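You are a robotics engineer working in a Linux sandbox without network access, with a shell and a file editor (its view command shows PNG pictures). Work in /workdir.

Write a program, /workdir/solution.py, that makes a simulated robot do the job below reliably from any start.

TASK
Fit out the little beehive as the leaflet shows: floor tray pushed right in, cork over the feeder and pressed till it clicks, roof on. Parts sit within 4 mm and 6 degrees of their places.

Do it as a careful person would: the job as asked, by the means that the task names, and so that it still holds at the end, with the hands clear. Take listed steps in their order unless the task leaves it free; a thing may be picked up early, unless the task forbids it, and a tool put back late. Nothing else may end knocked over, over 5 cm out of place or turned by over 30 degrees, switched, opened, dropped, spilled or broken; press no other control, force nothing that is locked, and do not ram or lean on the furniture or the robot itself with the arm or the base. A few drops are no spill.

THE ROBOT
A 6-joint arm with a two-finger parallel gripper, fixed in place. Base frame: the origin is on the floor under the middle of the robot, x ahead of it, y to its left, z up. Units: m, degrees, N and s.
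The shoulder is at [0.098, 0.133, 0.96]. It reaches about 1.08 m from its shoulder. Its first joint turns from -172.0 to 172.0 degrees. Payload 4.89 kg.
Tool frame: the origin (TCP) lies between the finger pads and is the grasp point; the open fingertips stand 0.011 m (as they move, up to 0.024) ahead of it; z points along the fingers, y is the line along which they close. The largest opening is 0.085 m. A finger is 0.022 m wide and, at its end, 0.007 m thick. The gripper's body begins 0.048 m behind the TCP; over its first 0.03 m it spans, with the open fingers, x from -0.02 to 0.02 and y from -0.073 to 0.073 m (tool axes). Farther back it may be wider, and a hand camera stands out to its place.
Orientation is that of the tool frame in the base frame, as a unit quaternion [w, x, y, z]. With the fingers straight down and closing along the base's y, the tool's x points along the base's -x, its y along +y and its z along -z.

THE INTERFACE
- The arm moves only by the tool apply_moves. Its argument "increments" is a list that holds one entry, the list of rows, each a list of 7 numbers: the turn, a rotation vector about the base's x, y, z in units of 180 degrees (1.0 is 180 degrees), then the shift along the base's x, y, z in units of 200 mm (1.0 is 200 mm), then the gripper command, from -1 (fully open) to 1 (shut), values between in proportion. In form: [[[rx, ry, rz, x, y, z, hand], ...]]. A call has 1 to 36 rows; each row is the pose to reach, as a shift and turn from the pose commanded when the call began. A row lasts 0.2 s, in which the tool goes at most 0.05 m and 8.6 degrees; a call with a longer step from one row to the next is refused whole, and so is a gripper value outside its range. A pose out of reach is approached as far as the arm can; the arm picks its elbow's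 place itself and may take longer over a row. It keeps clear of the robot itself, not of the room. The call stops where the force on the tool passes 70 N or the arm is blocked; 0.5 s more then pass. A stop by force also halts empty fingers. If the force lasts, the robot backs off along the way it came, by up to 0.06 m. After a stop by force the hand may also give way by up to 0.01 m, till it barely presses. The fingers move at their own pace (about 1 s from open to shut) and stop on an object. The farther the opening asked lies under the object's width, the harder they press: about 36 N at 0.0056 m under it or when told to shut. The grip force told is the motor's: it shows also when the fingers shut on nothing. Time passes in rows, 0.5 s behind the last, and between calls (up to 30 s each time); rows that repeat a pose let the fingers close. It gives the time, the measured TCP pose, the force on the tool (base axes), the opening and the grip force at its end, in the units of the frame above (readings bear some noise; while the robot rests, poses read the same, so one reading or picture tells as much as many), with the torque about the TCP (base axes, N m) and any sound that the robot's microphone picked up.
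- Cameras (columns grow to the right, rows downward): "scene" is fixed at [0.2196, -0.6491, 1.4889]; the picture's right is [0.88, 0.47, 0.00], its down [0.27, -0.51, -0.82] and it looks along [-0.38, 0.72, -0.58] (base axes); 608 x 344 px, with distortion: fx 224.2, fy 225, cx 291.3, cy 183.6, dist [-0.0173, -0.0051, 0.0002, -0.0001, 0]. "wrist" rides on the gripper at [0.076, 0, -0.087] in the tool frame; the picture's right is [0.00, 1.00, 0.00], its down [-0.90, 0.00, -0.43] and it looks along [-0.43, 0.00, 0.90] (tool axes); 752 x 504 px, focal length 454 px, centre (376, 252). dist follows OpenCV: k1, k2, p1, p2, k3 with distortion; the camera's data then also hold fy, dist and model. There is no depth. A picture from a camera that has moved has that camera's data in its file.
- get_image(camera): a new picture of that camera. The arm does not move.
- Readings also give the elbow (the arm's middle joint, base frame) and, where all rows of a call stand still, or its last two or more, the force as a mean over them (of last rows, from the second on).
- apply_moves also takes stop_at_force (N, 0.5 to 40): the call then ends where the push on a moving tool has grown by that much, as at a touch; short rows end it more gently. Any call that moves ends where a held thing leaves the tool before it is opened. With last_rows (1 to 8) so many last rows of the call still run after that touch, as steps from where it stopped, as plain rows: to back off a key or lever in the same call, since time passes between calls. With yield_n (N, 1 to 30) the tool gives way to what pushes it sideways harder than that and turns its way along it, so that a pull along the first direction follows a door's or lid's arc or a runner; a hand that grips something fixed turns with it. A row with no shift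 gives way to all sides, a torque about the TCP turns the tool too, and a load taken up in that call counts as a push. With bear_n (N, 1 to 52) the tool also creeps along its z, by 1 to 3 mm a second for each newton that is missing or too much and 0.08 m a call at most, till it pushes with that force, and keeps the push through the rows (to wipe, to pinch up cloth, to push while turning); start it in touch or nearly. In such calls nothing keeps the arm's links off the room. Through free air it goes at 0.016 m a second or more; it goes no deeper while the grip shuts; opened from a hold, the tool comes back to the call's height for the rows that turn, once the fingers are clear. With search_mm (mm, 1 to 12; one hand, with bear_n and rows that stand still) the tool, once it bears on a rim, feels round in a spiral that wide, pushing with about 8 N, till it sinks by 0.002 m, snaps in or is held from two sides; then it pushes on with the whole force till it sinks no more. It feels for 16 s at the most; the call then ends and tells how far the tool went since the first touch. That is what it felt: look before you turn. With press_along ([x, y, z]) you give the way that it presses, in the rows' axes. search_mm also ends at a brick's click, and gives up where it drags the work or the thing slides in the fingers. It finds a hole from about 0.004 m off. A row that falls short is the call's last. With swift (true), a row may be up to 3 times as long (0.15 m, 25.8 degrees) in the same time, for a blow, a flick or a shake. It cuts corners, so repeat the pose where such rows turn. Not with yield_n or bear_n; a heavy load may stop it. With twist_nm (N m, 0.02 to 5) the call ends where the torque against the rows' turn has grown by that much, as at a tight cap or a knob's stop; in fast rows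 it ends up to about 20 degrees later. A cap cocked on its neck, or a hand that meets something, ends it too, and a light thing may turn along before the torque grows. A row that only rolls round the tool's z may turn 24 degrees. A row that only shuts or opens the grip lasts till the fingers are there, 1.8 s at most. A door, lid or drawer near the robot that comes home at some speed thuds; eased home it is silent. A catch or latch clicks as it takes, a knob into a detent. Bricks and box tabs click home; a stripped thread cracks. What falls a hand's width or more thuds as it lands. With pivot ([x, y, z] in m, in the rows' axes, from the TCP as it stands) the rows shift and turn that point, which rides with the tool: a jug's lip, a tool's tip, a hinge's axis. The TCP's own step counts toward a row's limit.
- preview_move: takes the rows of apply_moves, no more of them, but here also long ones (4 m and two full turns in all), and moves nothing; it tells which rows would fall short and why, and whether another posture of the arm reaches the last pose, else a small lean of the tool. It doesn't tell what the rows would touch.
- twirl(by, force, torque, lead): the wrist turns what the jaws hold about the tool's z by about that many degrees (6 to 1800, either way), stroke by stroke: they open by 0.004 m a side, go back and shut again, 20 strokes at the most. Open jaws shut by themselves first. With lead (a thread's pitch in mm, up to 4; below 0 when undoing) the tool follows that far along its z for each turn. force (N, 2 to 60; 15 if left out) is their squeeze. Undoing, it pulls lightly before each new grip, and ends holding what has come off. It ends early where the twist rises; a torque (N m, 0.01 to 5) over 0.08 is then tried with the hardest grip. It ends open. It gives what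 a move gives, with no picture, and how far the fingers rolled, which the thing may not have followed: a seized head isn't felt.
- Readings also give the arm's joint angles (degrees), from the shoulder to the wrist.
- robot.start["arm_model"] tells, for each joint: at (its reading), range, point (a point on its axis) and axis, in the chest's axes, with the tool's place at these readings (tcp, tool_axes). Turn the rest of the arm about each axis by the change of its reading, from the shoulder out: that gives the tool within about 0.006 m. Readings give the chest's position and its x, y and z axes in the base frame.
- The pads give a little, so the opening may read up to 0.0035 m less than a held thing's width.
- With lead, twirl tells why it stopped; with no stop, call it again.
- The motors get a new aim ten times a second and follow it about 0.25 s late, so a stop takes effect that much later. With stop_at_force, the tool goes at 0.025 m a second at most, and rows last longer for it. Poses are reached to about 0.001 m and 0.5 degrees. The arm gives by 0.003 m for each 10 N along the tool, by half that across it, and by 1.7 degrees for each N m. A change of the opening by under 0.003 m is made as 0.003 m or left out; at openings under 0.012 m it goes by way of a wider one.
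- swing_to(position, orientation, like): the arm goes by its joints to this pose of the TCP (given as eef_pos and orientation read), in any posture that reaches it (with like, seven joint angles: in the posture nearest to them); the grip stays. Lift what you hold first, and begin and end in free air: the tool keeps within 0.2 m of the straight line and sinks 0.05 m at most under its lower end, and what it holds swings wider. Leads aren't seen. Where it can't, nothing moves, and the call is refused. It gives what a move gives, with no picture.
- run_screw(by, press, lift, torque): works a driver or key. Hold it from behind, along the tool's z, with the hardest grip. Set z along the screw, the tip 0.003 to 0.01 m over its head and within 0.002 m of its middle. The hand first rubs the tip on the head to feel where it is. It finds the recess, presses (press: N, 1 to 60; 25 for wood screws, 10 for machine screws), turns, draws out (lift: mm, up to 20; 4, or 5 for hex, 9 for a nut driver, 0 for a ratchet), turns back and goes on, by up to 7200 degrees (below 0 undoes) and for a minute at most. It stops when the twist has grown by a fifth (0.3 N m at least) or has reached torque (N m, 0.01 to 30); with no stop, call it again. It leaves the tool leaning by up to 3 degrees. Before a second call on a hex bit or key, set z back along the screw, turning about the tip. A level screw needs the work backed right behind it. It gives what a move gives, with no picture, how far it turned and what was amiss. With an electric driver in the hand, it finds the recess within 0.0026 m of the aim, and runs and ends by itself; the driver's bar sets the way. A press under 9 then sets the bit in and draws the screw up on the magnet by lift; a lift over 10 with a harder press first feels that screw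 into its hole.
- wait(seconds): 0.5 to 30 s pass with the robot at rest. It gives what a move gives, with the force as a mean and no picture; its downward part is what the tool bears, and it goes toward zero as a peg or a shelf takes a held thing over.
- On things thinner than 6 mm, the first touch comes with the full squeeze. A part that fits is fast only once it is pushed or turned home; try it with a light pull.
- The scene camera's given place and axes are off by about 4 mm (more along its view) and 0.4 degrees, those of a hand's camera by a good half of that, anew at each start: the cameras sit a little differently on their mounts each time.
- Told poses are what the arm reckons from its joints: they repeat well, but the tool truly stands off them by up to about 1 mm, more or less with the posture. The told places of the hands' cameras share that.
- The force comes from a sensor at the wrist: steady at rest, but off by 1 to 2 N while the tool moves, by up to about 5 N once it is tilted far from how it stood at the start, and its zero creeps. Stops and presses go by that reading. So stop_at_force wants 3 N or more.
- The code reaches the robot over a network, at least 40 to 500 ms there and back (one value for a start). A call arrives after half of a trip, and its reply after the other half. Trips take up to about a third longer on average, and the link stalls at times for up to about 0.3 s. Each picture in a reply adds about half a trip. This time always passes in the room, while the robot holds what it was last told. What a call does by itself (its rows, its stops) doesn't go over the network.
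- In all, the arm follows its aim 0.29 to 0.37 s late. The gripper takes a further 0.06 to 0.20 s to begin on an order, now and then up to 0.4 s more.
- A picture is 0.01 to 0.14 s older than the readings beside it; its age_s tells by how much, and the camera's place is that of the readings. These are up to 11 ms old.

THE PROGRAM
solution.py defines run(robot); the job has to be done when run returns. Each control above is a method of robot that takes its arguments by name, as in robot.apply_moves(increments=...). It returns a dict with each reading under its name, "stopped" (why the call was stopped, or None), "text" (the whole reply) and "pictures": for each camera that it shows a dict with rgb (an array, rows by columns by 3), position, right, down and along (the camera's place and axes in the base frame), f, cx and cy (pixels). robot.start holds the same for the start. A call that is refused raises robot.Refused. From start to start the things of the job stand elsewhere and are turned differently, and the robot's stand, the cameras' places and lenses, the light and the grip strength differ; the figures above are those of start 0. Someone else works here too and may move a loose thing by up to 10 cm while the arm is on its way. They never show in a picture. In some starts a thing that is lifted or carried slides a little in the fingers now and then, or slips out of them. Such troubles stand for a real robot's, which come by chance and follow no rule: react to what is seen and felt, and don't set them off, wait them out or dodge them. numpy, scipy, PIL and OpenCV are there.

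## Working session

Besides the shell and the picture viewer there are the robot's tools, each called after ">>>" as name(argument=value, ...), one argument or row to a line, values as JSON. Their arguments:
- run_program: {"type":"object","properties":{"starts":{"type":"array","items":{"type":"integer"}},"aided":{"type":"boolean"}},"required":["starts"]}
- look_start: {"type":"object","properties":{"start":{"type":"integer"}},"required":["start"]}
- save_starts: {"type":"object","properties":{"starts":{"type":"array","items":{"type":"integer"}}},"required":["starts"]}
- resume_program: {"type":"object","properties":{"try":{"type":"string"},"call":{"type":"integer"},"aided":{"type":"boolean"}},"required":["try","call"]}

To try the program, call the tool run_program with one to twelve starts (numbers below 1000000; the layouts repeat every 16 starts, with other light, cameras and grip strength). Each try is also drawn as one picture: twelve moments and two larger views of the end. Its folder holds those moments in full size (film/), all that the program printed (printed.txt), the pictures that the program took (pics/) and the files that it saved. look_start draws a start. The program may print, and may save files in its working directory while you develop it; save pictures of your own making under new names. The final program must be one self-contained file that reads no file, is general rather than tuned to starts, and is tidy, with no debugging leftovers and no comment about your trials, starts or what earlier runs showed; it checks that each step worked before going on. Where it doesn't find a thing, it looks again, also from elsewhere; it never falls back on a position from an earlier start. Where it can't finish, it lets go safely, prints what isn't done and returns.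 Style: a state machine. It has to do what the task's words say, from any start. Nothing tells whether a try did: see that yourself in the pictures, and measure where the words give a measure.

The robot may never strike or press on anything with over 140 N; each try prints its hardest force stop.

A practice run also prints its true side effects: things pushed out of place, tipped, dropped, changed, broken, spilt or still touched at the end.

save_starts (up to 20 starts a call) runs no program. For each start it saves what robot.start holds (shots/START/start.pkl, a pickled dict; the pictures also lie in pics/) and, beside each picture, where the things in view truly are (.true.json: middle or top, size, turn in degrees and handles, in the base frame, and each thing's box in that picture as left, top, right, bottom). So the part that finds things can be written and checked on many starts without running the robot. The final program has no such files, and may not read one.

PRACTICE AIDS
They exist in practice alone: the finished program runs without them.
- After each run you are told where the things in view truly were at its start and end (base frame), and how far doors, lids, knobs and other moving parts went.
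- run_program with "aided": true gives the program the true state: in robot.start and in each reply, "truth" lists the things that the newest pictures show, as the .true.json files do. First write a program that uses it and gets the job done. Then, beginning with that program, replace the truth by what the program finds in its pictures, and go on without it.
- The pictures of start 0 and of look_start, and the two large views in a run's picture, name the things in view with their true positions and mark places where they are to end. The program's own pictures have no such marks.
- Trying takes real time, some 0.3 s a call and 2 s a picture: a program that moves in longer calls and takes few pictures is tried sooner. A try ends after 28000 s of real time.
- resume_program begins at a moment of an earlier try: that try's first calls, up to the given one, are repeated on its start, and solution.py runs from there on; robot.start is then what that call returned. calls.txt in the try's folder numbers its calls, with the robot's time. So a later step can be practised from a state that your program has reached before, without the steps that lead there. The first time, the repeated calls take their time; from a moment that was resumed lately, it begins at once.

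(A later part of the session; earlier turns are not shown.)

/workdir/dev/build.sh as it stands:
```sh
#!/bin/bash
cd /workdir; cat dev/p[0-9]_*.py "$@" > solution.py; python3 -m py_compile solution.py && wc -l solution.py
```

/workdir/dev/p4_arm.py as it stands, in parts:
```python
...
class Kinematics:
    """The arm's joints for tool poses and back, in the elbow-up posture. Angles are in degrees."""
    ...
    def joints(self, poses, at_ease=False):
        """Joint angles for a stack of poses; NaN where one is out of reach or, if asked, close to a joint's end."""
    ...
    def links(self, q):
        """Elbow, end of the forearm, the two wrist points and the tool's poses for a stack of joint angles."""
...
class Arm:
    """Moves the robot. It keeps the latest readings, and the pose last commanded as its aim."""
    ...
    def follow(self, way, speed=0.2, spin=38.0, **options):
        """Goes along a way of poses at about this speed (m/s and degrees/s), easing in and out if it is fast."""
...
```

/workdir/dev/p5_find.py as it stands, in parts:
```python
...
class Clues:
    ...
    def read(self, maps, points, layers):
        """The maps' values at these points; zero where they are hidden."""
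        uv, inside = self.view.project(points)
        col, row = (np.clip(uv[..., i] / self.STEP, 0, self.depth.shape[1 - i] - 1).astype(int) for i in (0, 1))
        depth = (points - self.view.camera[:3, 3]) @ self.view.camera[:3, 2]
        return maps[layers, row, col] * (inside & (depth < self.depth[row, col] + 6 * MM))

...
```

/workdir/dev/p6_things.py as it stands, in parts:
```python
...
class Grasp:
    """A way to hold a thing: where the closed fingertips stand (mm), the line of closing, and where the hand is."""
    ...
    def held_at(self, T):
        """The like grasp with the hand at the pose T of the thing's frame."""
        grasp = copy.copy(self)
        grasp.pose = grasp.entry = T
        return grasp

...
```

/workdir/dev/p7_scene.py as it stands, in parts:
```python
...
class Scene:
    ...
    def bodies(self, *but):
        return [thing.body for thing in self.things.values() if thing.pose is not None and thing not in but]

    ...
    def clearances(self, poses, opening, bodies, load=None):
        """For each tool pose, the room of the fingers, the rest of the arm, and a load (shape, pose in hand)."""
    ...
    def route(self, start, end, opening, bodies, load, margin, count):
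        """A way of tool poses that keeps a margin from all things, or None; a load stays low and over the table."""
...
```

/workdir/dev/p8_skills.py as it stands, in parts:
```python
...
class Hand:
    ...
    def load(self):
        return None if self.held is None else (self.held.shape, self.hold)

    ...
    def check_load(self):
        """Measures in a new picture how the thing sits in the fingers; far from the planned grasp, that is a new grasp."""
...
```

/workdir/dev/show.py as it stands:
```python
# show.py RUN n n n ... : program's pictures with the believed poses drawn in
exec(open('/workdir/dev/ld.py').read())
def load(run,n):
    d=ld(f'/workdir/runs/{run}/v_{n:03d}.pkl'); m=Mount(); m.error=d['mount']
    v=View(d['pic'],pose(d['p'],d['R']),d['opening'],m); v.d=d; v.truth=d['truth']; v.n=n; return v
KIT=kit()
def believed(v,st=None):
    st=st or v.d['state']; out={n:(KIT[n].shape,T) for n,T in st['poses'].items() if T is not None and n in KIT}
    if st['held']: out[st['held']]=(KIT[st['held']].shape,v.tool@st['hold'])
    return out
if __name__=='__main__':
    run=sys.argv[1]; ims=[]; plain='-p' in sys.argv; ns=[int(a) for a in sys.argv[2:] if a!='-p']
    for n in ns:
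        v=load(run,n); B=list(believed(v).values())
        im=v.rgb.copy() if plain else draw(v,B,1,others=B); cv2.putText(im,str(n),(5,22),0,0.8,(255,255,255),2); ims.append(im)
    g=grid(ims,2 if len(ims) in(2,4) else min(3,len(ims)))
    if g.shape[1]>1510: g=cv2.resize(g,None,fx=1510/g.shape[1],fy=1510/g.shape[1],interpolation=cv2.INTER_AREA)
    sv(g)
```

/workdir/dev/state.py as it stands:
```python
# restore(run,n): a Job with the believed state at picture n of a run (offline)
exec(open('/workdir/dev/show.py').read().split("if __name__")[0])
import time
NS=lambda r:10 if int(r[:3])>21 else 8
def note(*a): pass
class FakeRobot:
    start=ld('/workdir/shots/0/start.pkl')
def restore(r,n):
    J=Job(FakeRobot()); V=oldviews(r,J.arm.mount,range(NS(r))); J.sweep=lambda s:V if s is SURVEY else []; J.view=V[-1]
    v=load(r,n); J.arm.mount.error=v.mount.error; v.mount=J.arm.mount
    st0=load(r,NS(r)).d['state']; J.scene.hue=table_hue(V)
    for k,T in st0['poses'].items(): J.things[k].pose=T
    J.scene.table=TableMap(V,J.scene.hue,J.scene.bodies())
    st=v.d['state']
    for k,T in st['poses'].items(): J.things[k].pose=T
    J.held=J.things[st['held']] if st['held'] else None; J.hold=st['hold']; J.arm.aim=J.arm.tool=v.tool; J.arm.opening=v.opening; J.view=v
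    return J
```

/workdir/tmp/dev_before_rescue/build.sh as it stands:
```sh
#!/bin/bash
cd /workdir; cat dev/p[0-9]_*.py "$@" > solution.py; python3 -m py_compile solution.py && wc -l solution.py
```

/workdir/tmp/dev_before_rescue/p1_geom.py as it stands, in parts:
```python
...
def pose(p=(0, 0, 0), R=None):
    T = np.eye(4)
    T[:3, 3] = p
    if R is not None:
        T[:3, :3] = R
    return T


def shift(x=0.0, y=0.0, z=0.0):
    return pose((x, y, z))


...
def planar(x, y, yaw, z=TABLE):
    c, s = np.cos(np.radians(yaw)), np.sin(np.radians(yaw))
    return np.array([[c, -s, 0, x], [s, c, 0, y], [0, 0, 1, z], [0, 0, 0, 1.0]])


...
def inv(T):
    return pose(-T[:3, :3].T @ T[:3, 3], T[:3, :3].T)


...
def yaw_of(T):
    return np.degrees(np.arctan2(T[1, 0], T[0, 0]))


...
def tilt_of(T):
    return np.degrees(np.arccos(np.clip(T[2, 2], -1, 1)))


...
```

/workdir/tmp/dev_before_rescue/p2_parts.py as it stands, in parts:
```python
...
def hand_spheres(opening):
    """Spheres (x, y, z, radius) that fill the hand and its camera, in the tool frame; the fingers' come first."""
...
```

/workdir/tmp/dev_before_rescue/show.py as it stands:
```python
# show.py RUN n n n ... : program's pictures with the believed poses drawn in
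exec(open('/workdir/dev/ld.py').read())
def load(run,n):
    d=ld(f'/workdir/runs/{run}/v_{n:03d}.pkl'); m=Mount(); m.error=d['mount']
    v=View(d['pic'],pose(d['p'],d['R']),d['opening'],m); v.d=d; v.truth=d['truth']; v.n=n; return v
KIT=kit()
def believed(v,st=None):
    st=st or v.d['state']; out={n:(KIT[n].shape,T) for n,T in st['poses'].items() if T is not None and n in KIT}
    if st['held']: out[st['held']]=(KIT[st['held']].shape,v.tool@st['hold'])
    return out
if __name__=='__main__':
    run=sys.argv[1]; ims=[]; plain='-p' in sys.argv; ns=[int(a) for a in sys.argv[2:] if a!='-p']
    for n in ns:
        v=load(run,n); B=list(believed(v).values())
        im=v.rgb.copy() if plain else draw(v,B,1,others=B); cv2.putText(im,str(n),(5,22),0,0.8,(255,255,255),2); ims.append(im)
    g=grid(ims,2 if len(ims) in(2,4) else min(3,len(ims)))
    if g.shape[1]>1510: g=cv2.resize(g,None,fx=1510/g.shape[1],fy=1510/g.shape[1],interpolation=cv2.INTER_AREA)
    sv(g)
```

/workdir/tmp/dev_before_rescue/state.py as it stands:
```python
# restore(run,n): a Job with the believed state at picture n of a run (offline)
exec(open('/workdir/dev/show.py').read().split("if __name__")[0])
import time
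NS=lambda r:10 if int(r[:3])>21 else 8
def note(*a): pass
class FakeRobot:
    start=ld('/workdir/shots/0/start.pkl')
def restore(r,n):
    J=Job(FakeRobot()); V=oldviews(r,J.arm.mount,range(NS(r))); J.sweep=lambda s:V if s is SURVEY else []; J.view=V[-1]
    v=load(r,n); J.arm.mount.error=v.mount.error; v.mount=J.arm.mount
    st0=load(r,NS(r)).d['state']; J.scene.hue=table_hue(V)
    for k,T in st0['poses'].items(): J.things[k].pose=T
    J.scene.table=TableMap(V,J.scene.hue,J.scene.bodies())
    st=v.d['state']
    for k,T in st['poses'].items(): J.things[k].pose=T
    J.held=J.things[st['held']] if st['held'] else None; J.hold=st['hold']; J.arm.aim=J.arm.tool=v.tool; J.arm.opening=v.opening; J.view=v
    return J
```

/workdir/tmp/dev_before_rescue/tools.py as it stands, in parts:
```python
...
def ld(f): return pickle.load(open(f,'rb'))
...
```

```bash
cd /workdir; for r in 55 58; do echo == $r; grep -n "reply\|lay \|TROUBLE" runs/025_start$r/log.txt | cut -c1-260 | head -30; done; grep -h "out of reach" runs/*/replies.txt | sed 's/[0-9.]\+/N/g' | sort | uniq -c | sort -rn | head
```

```text
== 55
26:#55 v18 t123 TROUBLE the feeder slipped out of the fingers
51:#85 v30 t216 lay feeder [280.0 672.0 794.5|90.0 0.0 0.0] [280.0 672.0 794.5|90.0 0.0 0.0]
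88:#137 v47 t350    reply  [-0.3  0.5 -0.1] {'heard': 'thud'}
90:#139 v47 t353 TROUBLE the frame 1 slipped out of the fingers
106:#158 v55 t436 TROUBLE the frame 1 can't be taken
109:#163 v57 t449 TROUBLE the frame 1 can't be taken
112:#168 v59 t462 TROUBLE the frame 1 can't be taken
125:#182 v62 t489 TROUBLE the frame 2 slipped out of the fingers
171:#232 v78 t619    reply  [-0.2 -1.  -0.1] {'heard': 'thud'}
173:#234 v78 t622 TROUBLE the frame 3 slipped out of the fingers
202:#263 v90 t725 lay frame 3 [460.0 350.0 740.0|0.0 0.0 120.0] [460.0 350.0 740.0|0.0 0.0 120.0]
203:#269 v90 t745    reply  [-1.7  1.4 -7.9] {'out of reach, approached as far as the arm can': "row 3 (row 3: the arm would meet the robot's body; short by 0.005 m and 0.0 degrees)"}
204:#270 v90 t748    reply stopped in row 1: the force on the tool passed its limit at 404 N (the readings are from after the stop); the commanded pose is now the measured one [-26.7 -13.3 -66.8] {'stops so far': '1, the hardest at 404 N'}
205:#272 v91 t751    reply stopped in row 4: the force on the tool passed its limit at 498 N (the readings are from after the stop); the commanded pose is now the measured one [ 124.6 -171.4 -163.3] {'the wrist leant on something, up to 598 N': '', 'hardest pr
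206:#272 v91 t751 TROUBLE the arm was stopped: stopped in row 4: the force on the tool passed its limit at 498 N (the readings are from after the stop); the commanded pose is now the measured one
207:#273 v91 t774    reply stopped in row 1: the force on the tool passed its limit at 738 N (the readings are from after the stop) (forearm on the robot's body); the commanded  [-237.9 -157.4  672.4] {'out of reach, approached as far as the arm can': 'row 1 (
209:#273 v91 t774 TROUBLE there is no free way
210:#274 v91 t806    reply stopped in row 1: the force on the tool passed its limit at 650 N (the readings are from after the stop) (forearm on the robot's body); the commanded  [-285.9 -187.1  544.6] {'out of reach, approached as far as the arm can': 'row 1 (
212:#274 v91 t806 TROUBLE there is no free way
213:#275 v91 t817    reply stopped in row 1: the force on the tool passed its limit at 631 N (the readings are from after the stop) (forearm on the robot's body); the commanded  [-283.7 -183.6  525.4] {'out of reach, approached as far as the arm can': 'row 1 (
217:#275 v91 t817 TROUBLE there is no free way
218:#276 v91 t823    reply stopped in row 1: the force on the tool passed its limit at 622 N (the readings are from after the stop) (forearm on the robot's body); the commanded  [-284.3 -180.8  515.8] {'out of reach, approached as far as the arm can': 'row 1 (
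220:#276 v91 t823 TROUBLE there is no free way
221:#277 v91 t834    reply stopped in row 1: the force on the tool passed its limit at 613 N (the readings are from after the stop) (forearm on the robot's body); the commanded  [-287.7 -171.9  498.7] {'out of reach, approached as far as the arm can': 'row 1 (
223:#277 v91 t834 TROUBLE there is no free way
224:#278 v91 t848    reply stopped in row 1: the force on the tool passed its limit at 623 N (the readings are from after the stop) (forearm on the robot's body); the commanded  [-218.8 -146.2  556.8] {'out of reach, approached as far as the arm can': 'row 1 (
226:#278 v91 t848 TROUBLE there is no free way
227:#279 v91 t857    reply stopped in row 1: the force on the tool passed its limit at 608 N (the readings are from after the stop) (forearm on the robot's body); the commanded  [-313.7 -163.   487.2] {'out of reach, approached as far as the arm can': 'row 1 (
229:#280 v91 t866    reply stopped in row 1: the force on the tool passed its limit at 706 N (the readings are from after the stop) (forearm on the robot's body); the commanded  [-394.2 -248.9  523.5] {'out of reach, approached as far as the arm can': 'row 1 (
== 58
26:#54 v18 t136 TROUBLE the feeder slipped out of the fingers
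64:#104 v36 t289    reply  [0.6 0.2 0.2] {'heard': 'thud'}
66:#106 v36 t293 TROUBLE the frame 1 slipped out of the fingers
92:#138 v49 t407 lay frame 1 [490.0 290.0 740.0|-0.0 -0.0 -120.0] [490.0 290.0 740.0|-0.0 -0.0 -120.0]
122:#181 v59 t516 TROUBLE the frame 2 slipped out of the fingers
169:#233 v76 t672 TROUBLE the frame 3 slipped out of the fingers
215:#288 v93 t837 TROUBLE the frame 4 slipped out of the fingers
241:#318 v105 t953 lay frame 4 [520.0 350.0 740.0|0.0 0.0 90.0] [520.0 350.0 740.0|0.0 0.0 90.0]
242:#319 v105 t962    reply  [ 1.3  2.9 -0.1] {'heard': 'thud, thud'}
243:#324 v105 t977    reply  [1.5 3.3 0.4] {'out of reach, approached as far as the arm can': "row 4 (row 4: the arm would meet the robot's body; short by 0.012 m and 0.0 degrees)"}
244:#325 v105 t981    reply stopped in row 1: the force on the tool passed its limit at 226 N (the readings are from after the stop); the commanded pose is now the measured one [  12.9   70.6 -114.6] {'the upper arm leant on something, up to 672 N': '', 'harde
245:#327 v106 t985    reply stopped in row 2: the arm was blocked (upper arm on something outside); the commanded pose is now the measured one [  4.4   5.6 -13.1] {'the upper arm leant on something, up to 677 N': '', 'hardest press of base, trunk or arm so far
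246:#327 v106 t985 TROUBLE the arm was stopped: stopped in row 2: the arm was blocked (upper arm on something outside); the commanded pose is now the measured one
247:#328 v106 t988    reply stopped in row 10: the arm was blocked (arm near the robot's body); the commanded pose is now the measured one [1.1 0.6 1.1] {'the upper arm leant on something, up to 35 N': '', 'hardest press of base, trunk or arm so far': '651 N',
249:#329 v106 t990    reply  [1.  1.2 0.9] {'out of reach, approached as far as the arm can': "row 1 (row 1: the arm would meet the robot's body; short by 0.018 m and 0.0 degrees)", 'hardest press of base, trunk or arm so far': '651 N', 'stops so far': '3, the
250:#331 v107 t992    reply  [1.  1.4 0.8] {'out of reach, approached as far as the arm can': "row 1 (row 1: the arm would meet the robot's body; short by 0.001 m and 4.0 degrees)", 'hardest press of base, trunk or arm so far': '651 N', 'stops so far': '3, the
252:#333 v108 t994    reply  [0.9 1.3 0.6] {'out of reach, approached as far as the arm can': "row 1 (row 1: the arm would meet the robot's body; short by 0.02 m and 0.0 degrees)", 'hardest press of base, trunk or arm so far': '651 N', 'stops so far': '3, the 
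253:#335 v109 t1002    reply  [ 1.6 -3.9  0.8] {'hardest press of base, trunk or arm so far': '651 N', 'stops so far': '3, the hardest at 226 N'}
254:#337 v110 t1008    reply  [1.5 1.6 1.3] {'hardest press of base, trunk or arm so far': '651 N', 'stops so far': '3, the hardest at 226 N'}
255:#339 v111 t1012    reply  [0.9 2.6 0.4] {'hardest press of base, trunk or arm so far': '651 N', 'stops so far': '3, the hardest at 226 N'}
260:#341 v112 t1039    reply  [ 2.2 -0.6  0.8] {'hardest press of base, trunk or arm so far': '651 N', 'stops so far': '3, the hardest at 226 N'}
261:#343 v113 t1043    reply  [ 0.8 -0.7  0.5] {'hardest press of base, trunk or arm so far': '651 N', 'stops so far': '3, the hardest at 226 N'}
262:#345 v114 t1047    reply  [1.1 0.7 1.2] {'hardest press of base, trunk or arm so far': '651 N', 'stops so far': '3, the hardest at 226 N'}
263:#347 v115 t1050    reply  [1.3 0.2 0.6] {'hardest press of base, trunk or arm so far': '651 N', 'stops so far': '3, the hardest at 226 N'}
264:#349 v116 t1054    reply  [1.  1.8 0.8] {'hardest press of base, trunk or arm so far': '651 N', 'stops so far': '3, the hardest at 226 N'}
265:#351 v117 t1057    reply  [0.7 1.9 1.1] {'hardest press of base, trunk or arm so far': '651 N', 'stops so far': '3, the hardest at 226 N'}
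266:#353 v118 t1060    reply  [1.3 1.9 0.4] {'hardest press of base, trunk or arm so far': '651 N', 'stops so far': '3, the hardest at 226 N'}
267:#355 v119 t1064    reply  [1.4 1.8 0.7] {'hardest press of base, trunk or arm so far': '651 N', 'stops so far': '3, the hardest at 226 N'}
268:#357 v120 t1067    reply  [0.9 2.3 0.9] {'hardest press of base, trunk or arm so far': '651 N', 'stops so far': '3, the hardest at 226 N'}
269:#359 v121 t1071    reply  [1.  2.5 0.4] {'hardest press of base, trunk or arm so far': '651 N', 'stops so far': '3, the hardest at 226 N'}
     13 out of reach, approached as far as the arm can: row N (row N: the arm would meet the robot's body; short by N m and N degrees)
      8 out of reach, approached as far as the arm can: row N (row N: joint N, N at its end (N is at the shoulder); short by N m and N degrees)
      2 out of reach, approached as far as the arm can: row N (row N: joint N at its end (N is at the shoulder); short by N m and N degrees)
```

```bash
cd /workdir; cat dev/ld.py; cat > tmp/sc.py <<'E'
exec(open('/workdir/dev/ld.py').read())
import re,glob,pickle
K=Kinematics(pickle.load(open('/workdir/shots/0/start.pkl','rb')))
rows=[]
for f in glob.glob('/workdir/runs/02*/replies.txt'):
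    s=open(f).read()
    for m in re.finditer(r"opening: ([\d.]+)\n[^\n]*\njoint angles: \[([^\]]*)\]\nelbow[^\n]*\n(?:[^\n]*\n)??joints allow a turn about the tool's z of: \[([^\]]*)\]",s):
        q=np.delete(np.array(eval(m[2])),2); a=eval(m[3]); rows.append(np.r_[q,a,float(m[1])])
rows=np.unique(np.array(rows).round(3),axis=0); print(len(rows))
def selfgap(q,op):
    knee,fore,first,second,P=K.links(q)
    h=hand_spheres(op)[:-3+0] ; h=hand_spheres(op); h=h[h[:,2]>-0.2]
    pts=h[:,:3]@P[:,:3,:3].transpose(0,2,1)+P[:,None,:3,3]
    d=fore-knee; t=np.clip(np.einsum('nkj,nj->nk',pts-knee[:,None],d)/0.392**2,0,1)
    g=np.linalg.norm(pts-knee[:,None]-t[...,None]*d[:,None],axis=2)-h[:,3]
    return g.min(1)
lim=[];ok=[]
for r in rows:
    q=r[:6]
    for a,s in ((r[6],1),(r[7],-1)):
        free=(175-q[5]) if s>0 else (175+q[5])
        qq=np.tile(q,(int(abs(a)/10)+2,1)); qq[:,5]+=s*10*np.arange(len(qq))
        g=selfgap(qq,r[8])
        ok.append(np.r_[g[:-1].min(),q])
        if abs(a)<free-22: lim.append(np.r_[g[-2],g[-1],q,a])
np.set_printoptions(precision=3,suppress=True,linewidth=200)
lim=np.array(lim); ok=np.array(ok); print(len(lim)); print(lim[np.argsort(-lim[:,1])][::max(1,len(lim)//50)]); print(ok[np.argsort(ok[:,0])][:10])
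E
python3 tmp/sc.py
```

```text
import glob
for _f in sorted(glob.glob('/workdir/dev/p[0-9]_*.py'))+['/workdir/dev/tools.py']: exec(compile(open(_f).read(),_f,'exec'))
def oldviews(run,mount,idx=None):
    V=[]
    for i,f in enumerate(sorted(glob.glob(f'/workdir/runs/{run}/v_*.pkl'))):
        if idx is not None and i not in idx: continue
        d=ld(f); v=View(d['pic'],pose(d['p'],d['R']),d['opening'],mount); v.truth=d['truth']; v.n=i; v.d=d; V.append(v)
    return V
SH={'hive body':HIVE,'floor tray':TRAY,'entrance gate':GATE,'queen excluder':EXCLUDER,'feeder':FEEDER,'comb frame':FRAME,'crown board':BOARD,'hive roof':ROOF,'cork':CORK,'frame holder':RACK,'gate holder':STAND}
def truths(V):
    D={}
    for v in V:
        for t in v.truth or []:
            if t['name'] not in SH: continue
            sh=SH[t['name']]; c=t['centre']; T=planar(c[0],c[1],t['yaw'],c[2])
            if t['name']=='entrance gate': T=T@turn(X,t['tilt'])
            D[t['name'],tuple(c)]=(t['name'],sh,T@shift(*-sh.middle))
    return list(D.values())
8052
92
[[   0.136    0.136   -4.7     72.4      1.1     37.2     83.8   -171.8      0.   ]
 [   0.136    0.136   -4.8     71.7      1.1     36.8     83.8   -171.8      0.   ]
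 [   0.057    0.069   34.      37.2    135.6    184.6    152.6      9.8    -90.   ]
 [   0.06     0.064   42.9     47.1     52.6     13.5    136.      -2.9     40.   ]
 [   0.056    0.063   81.1     61.8     68.8     48.     159.2     -6.5    -70.   ]
 [   0.056    0.062   81.      60.5     69.      47.1    159.      -7.     -70.   ]
 [   0.056    0.062   81.1     60.5     69.2     47.2    159.2     -6.5    -70.   ]
 [   0.05     0.062   76.      52.6     29.5      9.2    142.1    -26.4     70.   ]
 [   0.058    0.062   81.1     61.5     69.1     49.1    159.      -8.1    -70.   ]
 [   0.058    0.062   81.1     60.1     69.5     48.2    159.      -8.3    -70.   ]
 [   0.056    0.062   71.      76.5     23.      10.9    137.5    -90.7    130.   ]
 [   0.063    0.062   87.4     70.      50.5     34.7    151.3     -3.9    -80.   ]
 [   0.066    0.061   87.6     67.5     54.6     39.     152.5     -6.2    -80.   ]
 [   0.064    0.061   87.7     68.2     53.9     37.8    152.6     -4.7    -80.   ]
 [   0.065    0.061   87.7     68.5     53.2     37.2    152.3     -5.1    -80.   ]
 [   0.065    0.061   87.7     68.2     53.7     37.7    152.5     -5.     -80.   ]
 [   0.052    0.061   80.9     63.2     66.2     44.4    157.7     -4.8    -70.   ]
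 [   0.067    0.061   34.      37.2    135.6    184.6    152.6      9.8     20.   ]
 [   0.064    0.061   96.7     79.1     29.      23.4    144.4     -4.2     50.   ]
 [   0.063    0.06    87.4     70.      50.5     34.7    151.3     -3.9     40.   ]
 [   0.065    0.06    80.9     63.2     66.2     44.4    157.7     -4.8    -80.   ]
 [   0.065    0.06    80.9     62.      66.4     43.6    157.7     -5.     -80.   ]
 [   0.063    0.06    96.7     79.1     29.      23.4    144.4     -4.2    -80.   ]
 [   0.058    0.06    50.6     57.5     72.9     40.4    161.     -90.6    130.   ]
 [   0.047    0.06    80.9     63.2     66.2     44.4    157.7     -4.8     30.   ]
 [   0.063    0.06    87.6     67.5     54.6     39.     152.5     -6.2     40.   ]
 [   0.057    0.059   81.1     60.1     69.5     48.2    159.      -8.3     40.   ]
 [   0.063    0.059   87.7     68.5     53.2     37.2    152.3     -5.1     40.   ]
 [   0.064    0.059   76.      52.2     31.7     10.9    142.1    -26.3     80.   ]
 [   0.058    0.059   81.1     61.5     69.1     49.1    159.      -8.1     40.   ]
 [   0.059    0.059   71.1     81.1     21.5     14.     137.5    -90.6      0.   ]
 [   0.063    0.059   87.7     68.2     53.7     37.7    152.5     -5.      40.   ]
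 [   0.058    0.059   81.      60.9     68.3     46.4    158.5     -6.8     40.   ]
 [   0.063    0.059   87.7     68.2     53.9     37.8    152.6     -4.7     40.   ]
 [   0.06     0.059   80.9     62.      66.4     43.6    157.7     -5.      40.   ]
 [   0.061    0.059   80.9     63.2     66.2     44.4    157.7     -4.8     40.   ]
 [   0.058    0.059   81.      60.5     69.      47.1    159.      -7.      40.   ]
 [   0.059    0.059   81.1     61.9     68.5     47.6    158.9     -6.8     40.   ]
 [   0.045    0.059   81.1     61.8     68.8     48.     159.2     -6.5     30.   ]
 [   0.059    0.059   81.      61.8     68.8     48.     159.      -6.8     40.   ]
 [   0.061    0.059   50.6     57.5     72.9     40.4    161.     -90.6      0.   ]
 [   0.045    0.059   81.1     61.9     68.5     47.6    158.9     -6.8     30.   ]
 [   0.045    0.059   81.      61.8     68.8     48.1    159.1     -6.8     30.   ]
 [   0.056    0.058   81.1     61.9     68.5     47.6    158.9     -6.8    -70.   ]
 [   0.059    0.058   81.1     61.8     68.8     48.     159.2     -6.5     40.   ]
 [   0.058    0.058   81.1     60.5     69.2     47.2    159.2     -6.5     40.   ]
 [   0.063    0.058   81.      60.9     68.3     46.4    158.5     -6.8    -80.   ]
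 [   0.056    0.058   81.1     61.8     68.8     48.     159.2     -6.5    -70.   ]
 [   0.056    0.058   81.      61.8     68.8     48.1    159.1     -6.8    -70.   ]
 [   0.063    0.058   81.1     61.9     68.5     47.6    158.9     -6.8    -80.   ]
 [   0.063    0.058   81.      61.8     68.8     48.     159.      -6.8    -80.   ]
 [   0.058    0.058   81.1     61.5     69.1     49.1    159.      -8.1    -70.   ]
 [   0.044    0.058   81.1     61.5     69.1     49.1    159.      -8.1     30.   ]
 [   0.057    0.057   42.9     47.1     52.6     13.5    136.      -2.9    -90.   ]
 [   0.056    0.056   76.      52.2     31.7     10.9    142.1    -26.3    -60.   ]
 [   0.054    0.054   71.      76.5     23.      10.9    137.5    -90.7      0.   ]
 [   0.054    0.054   76.      52.6     29.5      9.2    142.1    -26.4    -60.   ]
 [   0.046    0.053   55.      70.7     46.9     14.1    149.     -77.3    120.   ]
 [   0.049    0.046   47.3     75.9     14.8      0.4    122.6    -89.8      0.   ]
 [   0.047    0.045   47.3     75.9     14.8      0.4    122.6    -89.8    140.   ]
 [   0.034    0.042   54.8     78.9     16.9     -9.5    124.9    -17.7     30.   ]
 [   0.034    0.042   54.8     78.8     16.8     -9.6    124.9    -17.7     30.   ]
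 [   0.035    0.036   54.8     89.       4.1    -11.9    124.9    -17.2     30.   ]
 [   0.024    0.035   71.3     95.9      1.      -6.5    130.2    -36.6     50.   ]
 [   0.024    0.035   70.4     93.9      0.3     -2.3    129.9    -59.3     70.   ]
 [   0.022    0.032   72.1     96.7      0.3     -7.4    132.8    -43.7     60.   ]
 [   0.016    0.026   71.9     77.5     22.2     -5.8    131.5    -32.2     40.   ]
 [   0.016    0.026   71.9     77.3     22.1     -6.2    131.5    -32.2     40.   ]
 [   0.018    0.014   54.9     90.5      6.5    -13.6    124.6    -35.3     80.   ]
 [  -0.009   -0.001   71.9     77.5     22.2     -5.8    131.5    -32.2      0.   ]
 [  -0.01    -0.001   71.9     77.3     22.1     -6.2    131.5    -32.2      0.   ]
 [  -0.      -0.009   54.8     78.9     16.9     -9.5    124.9    -17.7      0.   ]
 [  -0.      -0.009   54.8     78.8     16.8     -9.6    124.9    -17.7      0.   ]
 [  -0.      -0.01    54.8     89.       4.1    -11.9    124.9    -17.2      0.   ]
 [  -0.011   -0.011  -44.1     97.4    130.4    -68.9    172.8     41.5      0.   ]
 [  -0.011   -0.011  -44.1     97.4    130.4    -68.9    172.8     41.5      0.   ]
 [  -0.012   -0.012  -48.8     93.2    128.1    -69.1    172.5     45.4      0.   ]
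 [  -0.012   -0.012  -48.8     93.2    128.1    -69.1    172.5     45.4      0.   ]
 [  -0.012   -0.012  -48.3     94.2    128.5    -69.1    172.5     42.3      0.   ]
 [  -0.012   -0.012  -48.3     94.2    128.5    -69.1    172.5     42.3      0.   ]
 [  -0.012   -0.012  -48.4     94.1    128.4    -69.1    172.4     42.8      0.   ]
 [  -0.012   -0.012  -48.4     94.1    128.4    -69.1    172.4     42.8      0.   ]
 [  -0.012   -0.012  -48.7     93.5    128.2    -69.1    172.4     44.7      0.   ]
 [  -0.012   -0.012  -48.7     93.5    128.2    -69.1    172.4     44.7      0.   ]
 [  -0.012   -0.012  -48.9     93.2    128.     -69.1    172.4     45.6      0.   ]
 [  -0.012   -0.012  -48.9     93.2    128.     -69.1    172.4     45.6      0.   ]
 [  -0.012   -0.012  -48.5     94.     128.4    -69.1    172.4     43.1      0.   ]
 [  -0.012   -0.012  -48.5     94.     128.4    -69.1    172.4     43.1      0.   ]
 [  -0.012   -0.012  -48.6     93.8    128.3    -69.1    172.4     43.7      0.   ]
 [  -0.012   -0.012  -48.6     93.8    128.3    -69.1    172.4     43.7      0.   ]
 [  -0.025   -0.016   93.4     61.7     94.3    -37.6    172.1     -1.9      0.   ]
 [  -0.025   -0.027   93.4     61.7     94.3    -37.6    172.1     -1.9      0.   ]]
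[[ -0.025  93.4    61.7    94.3   -37.6   172.1    -1.9  ]
 [ -0.025  93.4    61.7    94.3   -37.6   172.1    -1.9  ]
 [ -0.015  54.9    90.5     6.5   -13.6   124.6   -35.3  ]
 [ -0.015  54.9    90.5     6.5   -13.6   124.6   -35.3  ]
 [ -0.014  72.1    96.7     0.3    -7.4   132.8   -43.7  ]
 [ -0.012 -48.6    93.8   128.3   -69.1   172.4    43.7  ]
 [ -0.012 -48.6    93.8   128.3   -69.1   172.4    43.7  ]
 [ -0.012 -48.5    94.    128.4   -69.1   172.4    43.1  ]
 [ -0.012 -48.5    94.    128.4   -69.1   172.4    43.1  ]
 [ -0.012 -48.9    93.2   128.    -69.1   172.4    45.6  ]]
```

```bash
cd /workdir; sed -n '/^31[5-9] /,/^325 /p' runs/025_start58/replies.txt | grep -v "chest\|moment\|elbow\|gripper_f" | cut -c1-220 | head -80; sed -n 225,243p runs/025_start58/log.txt | cut -c1-200; sed -n '315,326p' runs/025_start58/calls.txt | cut -c1-200
```

```text
315 time: 950.3
eef_pos: [0.9692, 0.0993, 0.8065]
orientation: [0.162, 0.366, 0.916, -0.032]
force: [0.5, 0.6, 1.6]
mean force: [0.49, 0.78, 1.48]
opening: 0.0099
joint angles: [0.6, 63.9, 0.0, 46.8, 126.8, 100.4, 42.6]
joints allow a turn about the tool's z of: [130.0, -210.0]
316 time: 952.7
eef_pos: [0.9693, 0.0991, 0.8313]
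orientation: [0.163, 0.365, 0.916, -0.033]
force: [1.3, 1.0, 0.1]
opening: 0.0099
joint angles: [0.6, 62.4, 0.0, 46.2, 124.7, 100.4, 42.6]
joints allow a turn about the tool's z of: [130.0, -210.0]
318 time: 962.4
eef_pos: [0.5121, 0.4422, 0.8487]
orientation: [-0.294, -0.505, 0.781, -0.221]
force: [1.3, 2.9, -0.1]
opening: 0.0099
joint angles: [39.7, 50.9, 0.0, 60.0, 71.8, 110.0, -18.9]
joints allow a turn about the tool's z of: [190.0, -150.0]
heard: thud, thud
319 time: 966.7
eef_pos: [0.4525, 0.3595, 0.8485]
orientation: [0.707, 0.702, -0.061, -0.063]
force: [1.3, 3.2, 0.5]
opening: 0.0099
joint angles: [43.5, 65.2, 0.0, 54.0, 28.8, 126.4, -89.8]
joints allow a turn about the tool's z of: [260.0, -80.0]
320 time: 970.0
eef_pos: [0.4524, 0.3595, 0.8351]
orientation: [0.707, 0.702, -0.062, -0.062]
force: [1.4, 2.7, 1.7]
opening: 0.0099
joint angles: [43.5, 66.4, 0.0, 53.8, 29.7, 126.4, -89.7]
joints allow a turn about the tool's z of: [260.0, -80.0]
stopped in row 11: the force on the tool changed by as much as was asked; the commanded pose now lies on the row's line, as far along as the tool got
321 time: 971.8
eef_pos: [0.4524, 0.3596, 0.8351]
orientation: [0.707, 0.702, -0.062, -0.062]
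force: [1.2, 2.7, 0.6]
mean force: [1.33, 2.81, 0.69]
opening: 0.036
joint angles: [43.5, 66.4, 0.0, 53.8, 29.7, 126.4, -89.7]
joints allow a turn about the tool's z of: [260.0, -80.0]
322 time: 974.5
eef_pos: [0.4689, 0.4483, 0.8342]
orientation: [0.706, 0.702, -0.062, -0.063]
force: [1.1, 2.1, 0.5]
opening: 0.036
joint angles: [47.3, 85.6, 0.0, 13.1, 8.3, 122.6, -89.7]
joints allow a turn about the tool's z of: [260.0, -80.0]
323 time: 976.8
eef_pos: [0.4637, 0.4434, 0.9599]
orientation: [0.706, 0.702, -0.062, -0.063]
force: [1.5, 3.3, 0.4]
opening: 0.036
joint angles: [47.3, 75.9, 0.0, 14.8, 0.4, 122.6, -89.8]
out of reach, approached as far as the arm can: row 4 (row 4: the arm would meet the robot's body; short by 0.012 m and 0.0 degrees)
joints allow a turn about the tool's z of: [140.0, 0.0]
324 time: 981.2
eef_pos: [0.4012, 0.4771, 0.89]
orientation: [0.742, 0.561, -0.212, 0.301]
force: [12.9, 70.6, -114.6]
mean force: [-0.2, -1.15, -13.38]
opening: 0.0017
joint angles: [54.9, 90.5, 0.0, 6.5, -13.6, 124.6, -35.3]
joints allow a turn about the tool's z of: [80.0, -120.0]
the upper arm leant on something, up to 672 N
hardest press of base, trunk or arm so far: 639 N
stops so far: 1, the hardest at 226 N
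stopped in row 1: the force on the tool passed its limit at 226 N (the readings are from after the stop); the commanded pose is now the measured one
326 time: 984.7
eef_pos: [0.4081, 0.4867, 0.9017]
orientation: [0.658, 0.534, -0.331, 0.416]
force: [4.4, 5.6, -13.1]
opening: 0.0815
joint angles: [54.8, 89.0, 0.0, 4.1, -11.9, 124.9, -17.2]
joints allow a turn about the tool's z of: [30.0, 0.0]
#305 v100 t901 refit roof [0.0 0.1 -0.2|0.0 0.0 0.0] 0.6868 1033
#305 v100 t901 refit rack [-0.1 -0.1 0.0|0.0 0.0 0.0] 0.6942 1609
#305 v100 t901 refit gate [-0.0 -1.2 0.2|-0.2 0.1 1.6] 0.7365 429
#305 v100 t901 refit gate holder [0.0 0.1 -0.1|-0.0 -0.0 0.0] 0.6298 619
#305 v100 t901 refit cork [0.0 0.0 -0.0|0.0 -0.0 0.6] 0.6058 169
#305 v100 t901 anyhow frame 4 1.162 [867.5 65.5 765.1|-93.1 -58.5 -113.3] 0.4284 2216 -0.0003239
#305 v100 t901 found frame 4 [867.5 65.5 765.1|-93.1 -58.5 -113.3]
#309 v102 t934 refit hive [0.1 0.1 0.3|-0.0 -0.0 0.0] 0.6909 1173
#309 v102 t934 grasp frame 4 [17.5 59.5 96.0|69.3 -69.3 -69.3] 1 [-0.023  0.014  0.086]
#312 v103 t942 refit frame 4 [-0.8 0.9 0.2|-0.2 -0.4 -2.1] 0.6317 169
#313 v103 t945 settle 0 [0.201 0.129 0.089]
#314 v104 t945 near 0.6033 160
#316 v104 t950 grip frame 4 0.0099 30 [0.49 0.78 1.48]
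#316 v104 t950 draw out [0.0 0.0 25.0|0.0 0.0 0.0]
#318 v105 t953 hold frame 4 0.668 95 [0.3 -0.7 0.1|-0.0 -0.0 -0.2]
#318 v105 t953 slid frame 4 0.7686 81 [8.9 0.2 -9.6|0.5 10.3 0.1]
#318 v105 t953 lay frame 4 [520.0 350.0 740.0|0.0 0.0 90.0] [520.0 350.0 740.0|0.0 0.0 90.0]
#319 v105 t962    reply  [ 1.3  2.9 -0.1] {'heard': 'thud, thud'}
#324 v105 t977    reply  [1.5 3.3 0.4] {'out of reach, approached as far as the arm can': "row 4 (row 4: the arm would meet the robot's body; short by 0.012 m and 0.0 degrees)"}
315 950.3 s apply_moves
316 952.7 s apply_moves
317 953.1 s get_image
318 962.4 s apply_moves
319 966.7 s apply_moves
320 970.0 s apply_moves
321 971.8 s apply_moves
322 974.5 s apply_moves
323 976.8 s apply_moves
324 981.2 s apply_moves
325 983.3 s get_image
326 984.7 s apply_moves
```

```bash
cd /workdir; ls runs/025_start58 | grep -v "^v_" ; cat > tmp/r58.py <<'E'
exec(open('/workdir/dev/state.py').read())
J=restore('025_start58',105)
np.set_printoptions(precision=3,suppress=True,linewidth=200)
for n,t in J.things.items(): print(n,t.pose[:3,3],round(yaw_of(t.pose)),round(tilt_of(t.pose)))
for n in (104,105,106,107):
    v=load('025_start58',n); print(n,[(t['name'],np.round(t['centre'],3).tolist()) for t in v.truth])
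T=planar(.52,.35,90); tgt=shift(z=.012)@T@inv(J.hold)
b=J.scene.bodies(J.held)
w=J.scene.route(J.arm.aim,tgt,J.arm.opening,b,J.load,0.02,50)
c=J.scene.clearances(w,J.arm.opening,b,J.load); q=J.arm.kinematics.joints(w)
for i in range(0,len(w),5): print(w[i][:3,3],c[i],q[i].round())
E
python3 tmp/r58.py
```

```text
calls.txt
film
film.png
log.txt
pics
printed.txt
replies.txt
solution.py
hive [0.68  0.221 0.74 ] -28 0
roof [1.029 0.071 0.739] -117 0
crown board [0.553 0.514 0.74 ] -49 0
floor tray [0.38  0.411 0.74 ] 77 0
feeder [0.752 0.183 0.766] -28 0
rack [ 0.748 -0.019  0.74 ] -46 0
gate [ 0.913 -0.17   0.744] 46 68
gate holder [ 0.924 -0.11   0.74 ] 45 0
cork [ 0.86  -0.144  0.74 ] 125 0
excluder [ 0.807 -0.08   0.748] -46 0
frame 1 [0.697 0.212 0.777] 152 0
frame 2 [0.665 0.229 0.777] 152 0
frame 3 [0.633 0.246 0.777] -28 0
frame 4 [0.868 0.065 0.765] 147 87
104 [('hive body', [0.672, 0.208, 0.813]), ('floor tray', [0.38, 0.41, 0.754]), ('entrance gate', [0.939, -0.197, 0.745]), ('queen excluder', [0.806, -0.08, 0.803]), ('feeder', [0.75, 0.184, 0.818]), ('comb frame', [0.697, 0.213, 0.827]), ('comb frame', [0.665, 0.23, 0.827]), ('comb frame', [0.633, 0.247, 0.827]), ('comb frame', [0.901, 0.102, 0.767]), ('crown board', [0.552, 0.514, 0.751]), ('hive roof', [1.028, 0.071, 0.778]), ('cork', [0.859, -0.144, 0.75]), ('gate holder', [0.923, -0.11, 0.753]), ('frame holder', [0.747, -0.019, 0.754]), ('leaflet', [0.889, 0.467, 0.873])]
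105 [('hive body', [0.672, 0.208, 0.813]), ('floor tray', [0.38, 0.41, 0.754]), ('entrance gate', [0.939, -0.197, 0.745]), ('queen excluder', [0.806, -0.08, 0.803]), ('feeder', [0.75, 0.184, 0.818]), ('comb frame', [0.697, 0.213, 0.827]), ('comb frame', [0.665, 0.23, 0.827]), ('comb frame', [0.633, 0.247, 0.827]), ('comb frame', [0.901, 0.103, 0.791]), ('crown board', [0.552, 0.514, 0.751]), ('hive roof', [1.028, 0.071, 0.778]), ('cork', [0.859, -0.144, 0.75]), ('gate holder', [0.923, -0.11, 0.753]), ('frame holder', [0.747, -0.019, 0.754]), ('leaflet', [0.889, 0.467, 0.873])]
106 [('hive body', [0.272, 0.381, 0.814]), ('floor tray', [-0.059, 0.337, 0.002]), ('entrance gate', [0.939, -0.197, 0.745]), ('queen excluder', [0.806, -0.08, 0.803]), ('feeder', [0.352, 0.401, 0.819]), ('comb frame', [0.289, 0.397, 0.828]), ('comb frame', [0.254, 0.395, 0.828]), ('comb frame', [0.218, 0.394, 0.828]), ('comb frame', [0.509, 0.336, 0.79]), ('crown board', [0.551, 0.521, 0.751]), ('hive roof', [1.028, 0.071, 0.778]), ('cork', [0.859, -0.144, 0.75]), ('beeswax cake', [0.608, 0.849, 0.755]), ('beeswax cake', [0.488, 0.898, 0.755])]
107 [('hive body', [0.272, 0.38, 0.813]), ('floor tray', [-0.059, 0.337, 0.002]), ('entrance gate', [0.939, -0.197, 0.745]), ('queen excluder', [0.806, -0.08, 0.803]), ('feeder', [0.352, 0.399, 0.818]), ('comb frame', [0.289, 0.396, 0.827]), ('comb frame', [0.254, 0.394, 0.827]), ('comb frame', [0.218, 0.391, 0.827]), ('comb frame', [0.509, 0.336, 0.79]), ('crown board', [0.551, 0.521, 0.751]), ('hive roof', [1.028, 0.071, 0.778]), ('cork', [0.859, -0.144, 0.75])]
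[0.969 0.099 0.841] [0.032 0.032 0.03 ] [  1.  62.  46. 124. 101.  43.]
[0.959 0.105 0.89 ] [0.048 0.038 0.032] [  1.  58.  47. 121. 100.  42.]
[0.942 0.115 0.94 ] [0.098 0.073 0.043] [  2.  53.  49. 118. 100.  42.]
[0.921 0.129 0.981] [0.111 0.072 0.03 ] [  2.  48.  51. 116. 100.  41.]
[0.885 0.155 0.981] [0.081 0.056 0.03 ] [  4.  43.  60. 120. 100.  40.]
[0.849 0.185 0.981] [0.068 0.046 0.03 ] [  7.  39.  68. 123. 100.  40.]
[0.813 0.217 0.981] [0.068 0.06  0.03 ] [  9.  35.  74. 125. 100.  41.]
[0.777 0.25  0.981] [0.068 0.074 0.03 ] [ 12.  32.  79. 127. 100.  41.]
[0.742 0.283 0.981] [0.068 0.08  0.03 ] [ 16.  29.  83. 129. 100.  42.]
[0.708 0.316 0.978] [0.065 0.088 0.027] [ 19.  27.  87. 130. 101.  43.]
[0.675 0.346 0.971] [0.059 0.091 0.023] [ 22.  26.  90. 132. 101.  44.]
[0.644 0.374 0.965] [0.052 0.084 0.026] [ 25.  25.  92. 133. 101.  44.]
[0.604 0.408 0.951] [0.046 0.071 0.028] [ 29.  24.  96. 135. 101.  45.]
[0.583 0.423 0.92 ] [0.043 0.049 0.022] [ 32.  29.  90. 124. 104.  33.]
[0.57  0.431 0.869] [0.054 0.045 0.021] [ 34.  34.  87. 119. 106.  25.]
[0.555 0.438 0.831] [0.043 0.05  0.02 ] [ 36.  40.  82. 110. 108.  14.]
[0.539 0.444 0.831] [0.042 0.067 0.02 ] [ 38.  45.  73.  95. 110.   1.]
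[0.524 0.447 0.861] [0.068 0.08  0.026] [ 40.  48.  63.  77. 113. -13.]
[0.51  0.445 0.871] [0.08  0.074 0.022] [ 42.  53.  55.  64. 116. -27.]
[0.497 0.438 0.871] [0.081 0.06  0.023] [ 43.  58.  49.  52. 119. -41.]
[0.486 0.427 0.861] [0.072 0.054 0.037] [ 45.  62.  47.  43. 122. -55.]
[0.476 0.411 0.859] [0.068 0.047 0.031] [ 46.  64.  47.  36. 126. -70.]
[0.467 0.389 0.861] [0.068 0.034 0.025] [ 46.  64.  51.  30. 131. -84.]
[0.461 0.368 0.848] [0.055 0.031 0.012] [ 46.  63.  57.  31. 134. -90.]
```

```bash
cd /workdir; ls runs/025_start58/film; python3 - <<'E'
exec(open('/workdir/dev/ld.py').read())
import glob
ims=[ld(f'/workdir/runs/025_start58/v_{n}.pkl')['pic']['rgb'] for n in (104,105,106,107)]
cv2.imwrite('tmp/o.png',np.vstack([np.hstack(ims[:2]),np.hstack(ims[2:])])[...,::-1])
E
```

```text
00_0s.png
01_67s.png
02_94s.png
03_140s.png
04_223s.png
05_288s.png
06_424s.png
07_528s.png
08_757s.png
09_1057s.png
10_1177s.png
11_1352s.png
```

View /workdir/runs/025_start58/film.png

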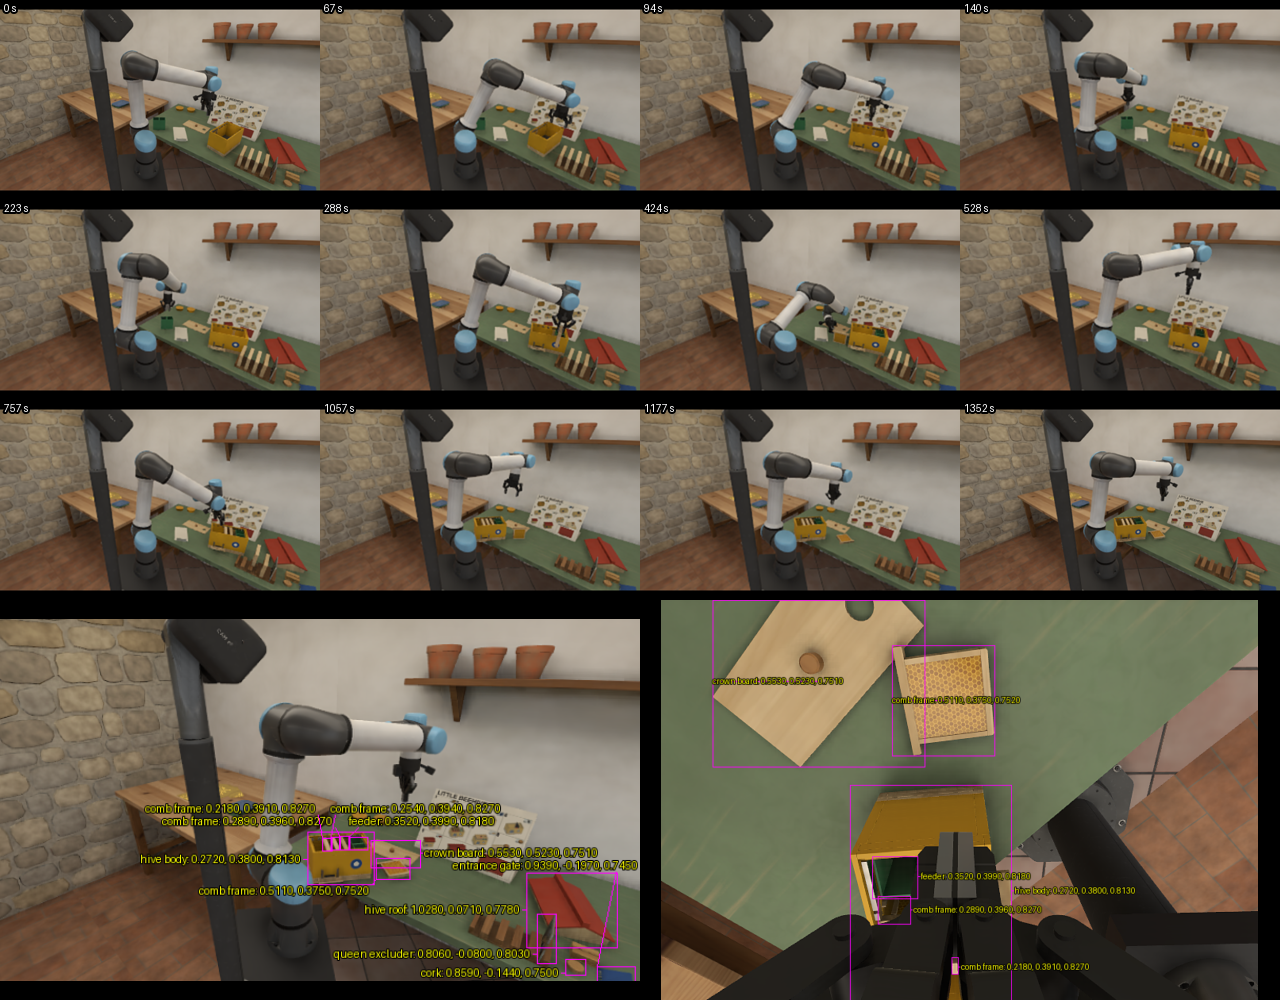

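```bash
cd /workdir; cat > tmp/r58.py <<'E'
exec(open('/workdir/dev/state.py').read())
J=restore('025_start58',105)
np.set_printoptions(precision=3,suppress=True,linewidth=200)
th=J.held; J.taken=J.hold; J.grasp=Grasp((0,0,0),X,Z,8,21).held_at(inv(J.hold)); J.look=lambda:J.view
J.check_load()
T=planar(.52,.35,90); tgt=shift(z=.012)@T@inv(J.hold); print(tgt[:3,3])
b=J.scene.bodies(J.held)
w=J.scene.route(J.arm.aim,tgt,J.arm.opening,b,J.load,0.02,50)
c=J.scene.clearances(w,J.arm.opening,b,J.load); q=J.arm.kinematics.joints(w)
for i in range(0,len(w),4): print(w[i][:3,3],c[i],q[i].round())
import pickle; pickle.dump(w,open('tmp/w58.pkl','wb'))
E
python3 tmp/r58.py; grep -v "^ *$" runs/025_start58/printed.txt | tail -5
```

```text
[0.453 0.36  0.848]
[0.969 0.099 0.841] [0.032 0.032 0.031] [  1.  62.  46. 124. 101.  43.]
[0.969 0.099 0.882] [0.04  0.05  0.039] [  1.  60.  44. 120. 101.  43.]
[0.959 0.105 0.922] [0.08  0.067 0.046] [  1.  56.  45. 117. 100.  42.]
[0.942 0.115 0.951] [0.109 0.073 0.03 ] [  2.  52.  48. 116. 100.  42.]
[0.913 0.135 0.951] [0.104 0.072 0.025] [  3.  48.  56. 120. 100.  41.]
[0.884 0.157 0.951] [0.071 0.056 0.026] [  4.  44.  63. 123. 100.  41.]
[0.855 0.181 0.951] [0.045 0.052 0.026] [  6.  41.  69. 126. 100.  41.]
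[0.825 0.207 0.951] [0.038 0.06  0.026] [  9.  38.  74. 128. 100.  41.]
[0.795 0.235 0.951] [0.038 0.062 0.026] [ 11.  35.  78. 130. 100.  41.]
[0.766 0.262 0.951] [0.038 0.066 0.026] [ 13.  33.  82. 131. 100.  42.]
[0.737 0.289 0.951] [0.038 0.071 0.025] [ 16.  31.  85. 132. 101.  43.]
[0.709 0.316 0.951] [0.038 0.071 0.025] [ 19.  29.  88. 133. 101.  44.]
[0.681 0.342 0.951] [0.039 0.071 0.029] [ 22.  28.  90. 134. 101.  45.]
[0.655 0.365 0.945] [0.036 0.064 0.027] [ 24.  27.  93. 135. 101.  45.]
[0.629 0.387 0.941] [0.037 0.061 0.028] [ 27.  26.  95. 136. 101.  46.]
[0.604 0.406 0.921] [0.033 0.042 0.03 ] [ 30.  27.  96. 137. 102.  45.]
[0.591 0.415 0.881] [0.038 0.033 0.037] [ 31.  30.  96. 136. 102.  41.]
[0.58  0.422 0.841] [0.044 0.04  0.037] [ 32.  35.  93. 132. 103.  34.]
[0.565 0.431 0.831] [0.044 0.044 0.036] [ 34.  37.  88. 120. 105.  24.]
[0.55  0.437 0.831] [0.043 0.049 0.033] [ 36.  41.  81. 107. 106.  13.]
[0.536 0.442 0.831] [0.042 0.06  0.03 ] [ 37.  44.  73.  95. 107.   2.]
[0.523 0.444 0.831] [0.044 0.062 0.03 ] [ 39.  48.  66.  83. 109.  -9.]
[0.51  0.442 0.854] [0.062 0.08  0.03 ] [ 40.  51.  59.  69. 110. -21.]
[0.499 0.438 0.861] [0.07  0.072 0.024] [ 41.  55.  52.  58. 112. -33.]
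[0.488 0.431 0.861] [0.07  0.052 0.025] [ 42.  59.  48.  49. 114. -45.]
[0.479 0.42  0.846] [0.057 0.042 0.031] [ 43.  63.  46.  43. 117. -57.]
[0.47  0.406 0.849] [0.059 0.038 0.03 ] [ 43.  65.  45.  36. 120. -69.]
[0.462 0.388 0.851] [0.059 0.031 0.021] [ 44.  66.  47.  30. 123. -80.]
[0.453 0.36  0.851] [0.058 0.033 0.015] [ 44.  65.  54.  28. 126. -90.]
feeder:1; frame 1:1; frame 2:1; frame 3:1; frame 4:FAIL the frame 4 slipped out of the fingers
```

```bash
cd /workdir; python3 - <<'E'
import pickle,numpy as np
w=pickle.load(open('tmp/w58.pkl','rb'))
open('tmp/rep.py','w').write('''
W=np.array(%s)
def note(*a): pass
def run(robot):
    import pickle
    class K: pass
    global Kinematics
    Kinematics=lambda s:None
    a=Arm(robot); a.grip=1.0
    _run=a.run
    def run2(poses,**o):
        for i in range(0,min(len(poses),39),3):
            _run(poses[i:i+3]); r=a.reply
            o=robot.get_image(camera='scene'); cv2.imwrite('s%%02d.png'%%i,o['pictures']['scene']['rgb'][...,::-1])
            print(i,r['time'],r['eef_pos'],r['joint angles'],r['force'],r.get('heard'),[(t['name'][:5],t['centre']) for t in o['truth'] if t['name'][:4] in('hive','floo') and t['name']!='hive roof'])
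    a.run=run2
    a.follow(list(W),speed=0.14)
'''%repr(np.round(w,5).tolist()))
E
dev/build.sh tmp/rep.py
```

```text
2170 solution.py
```

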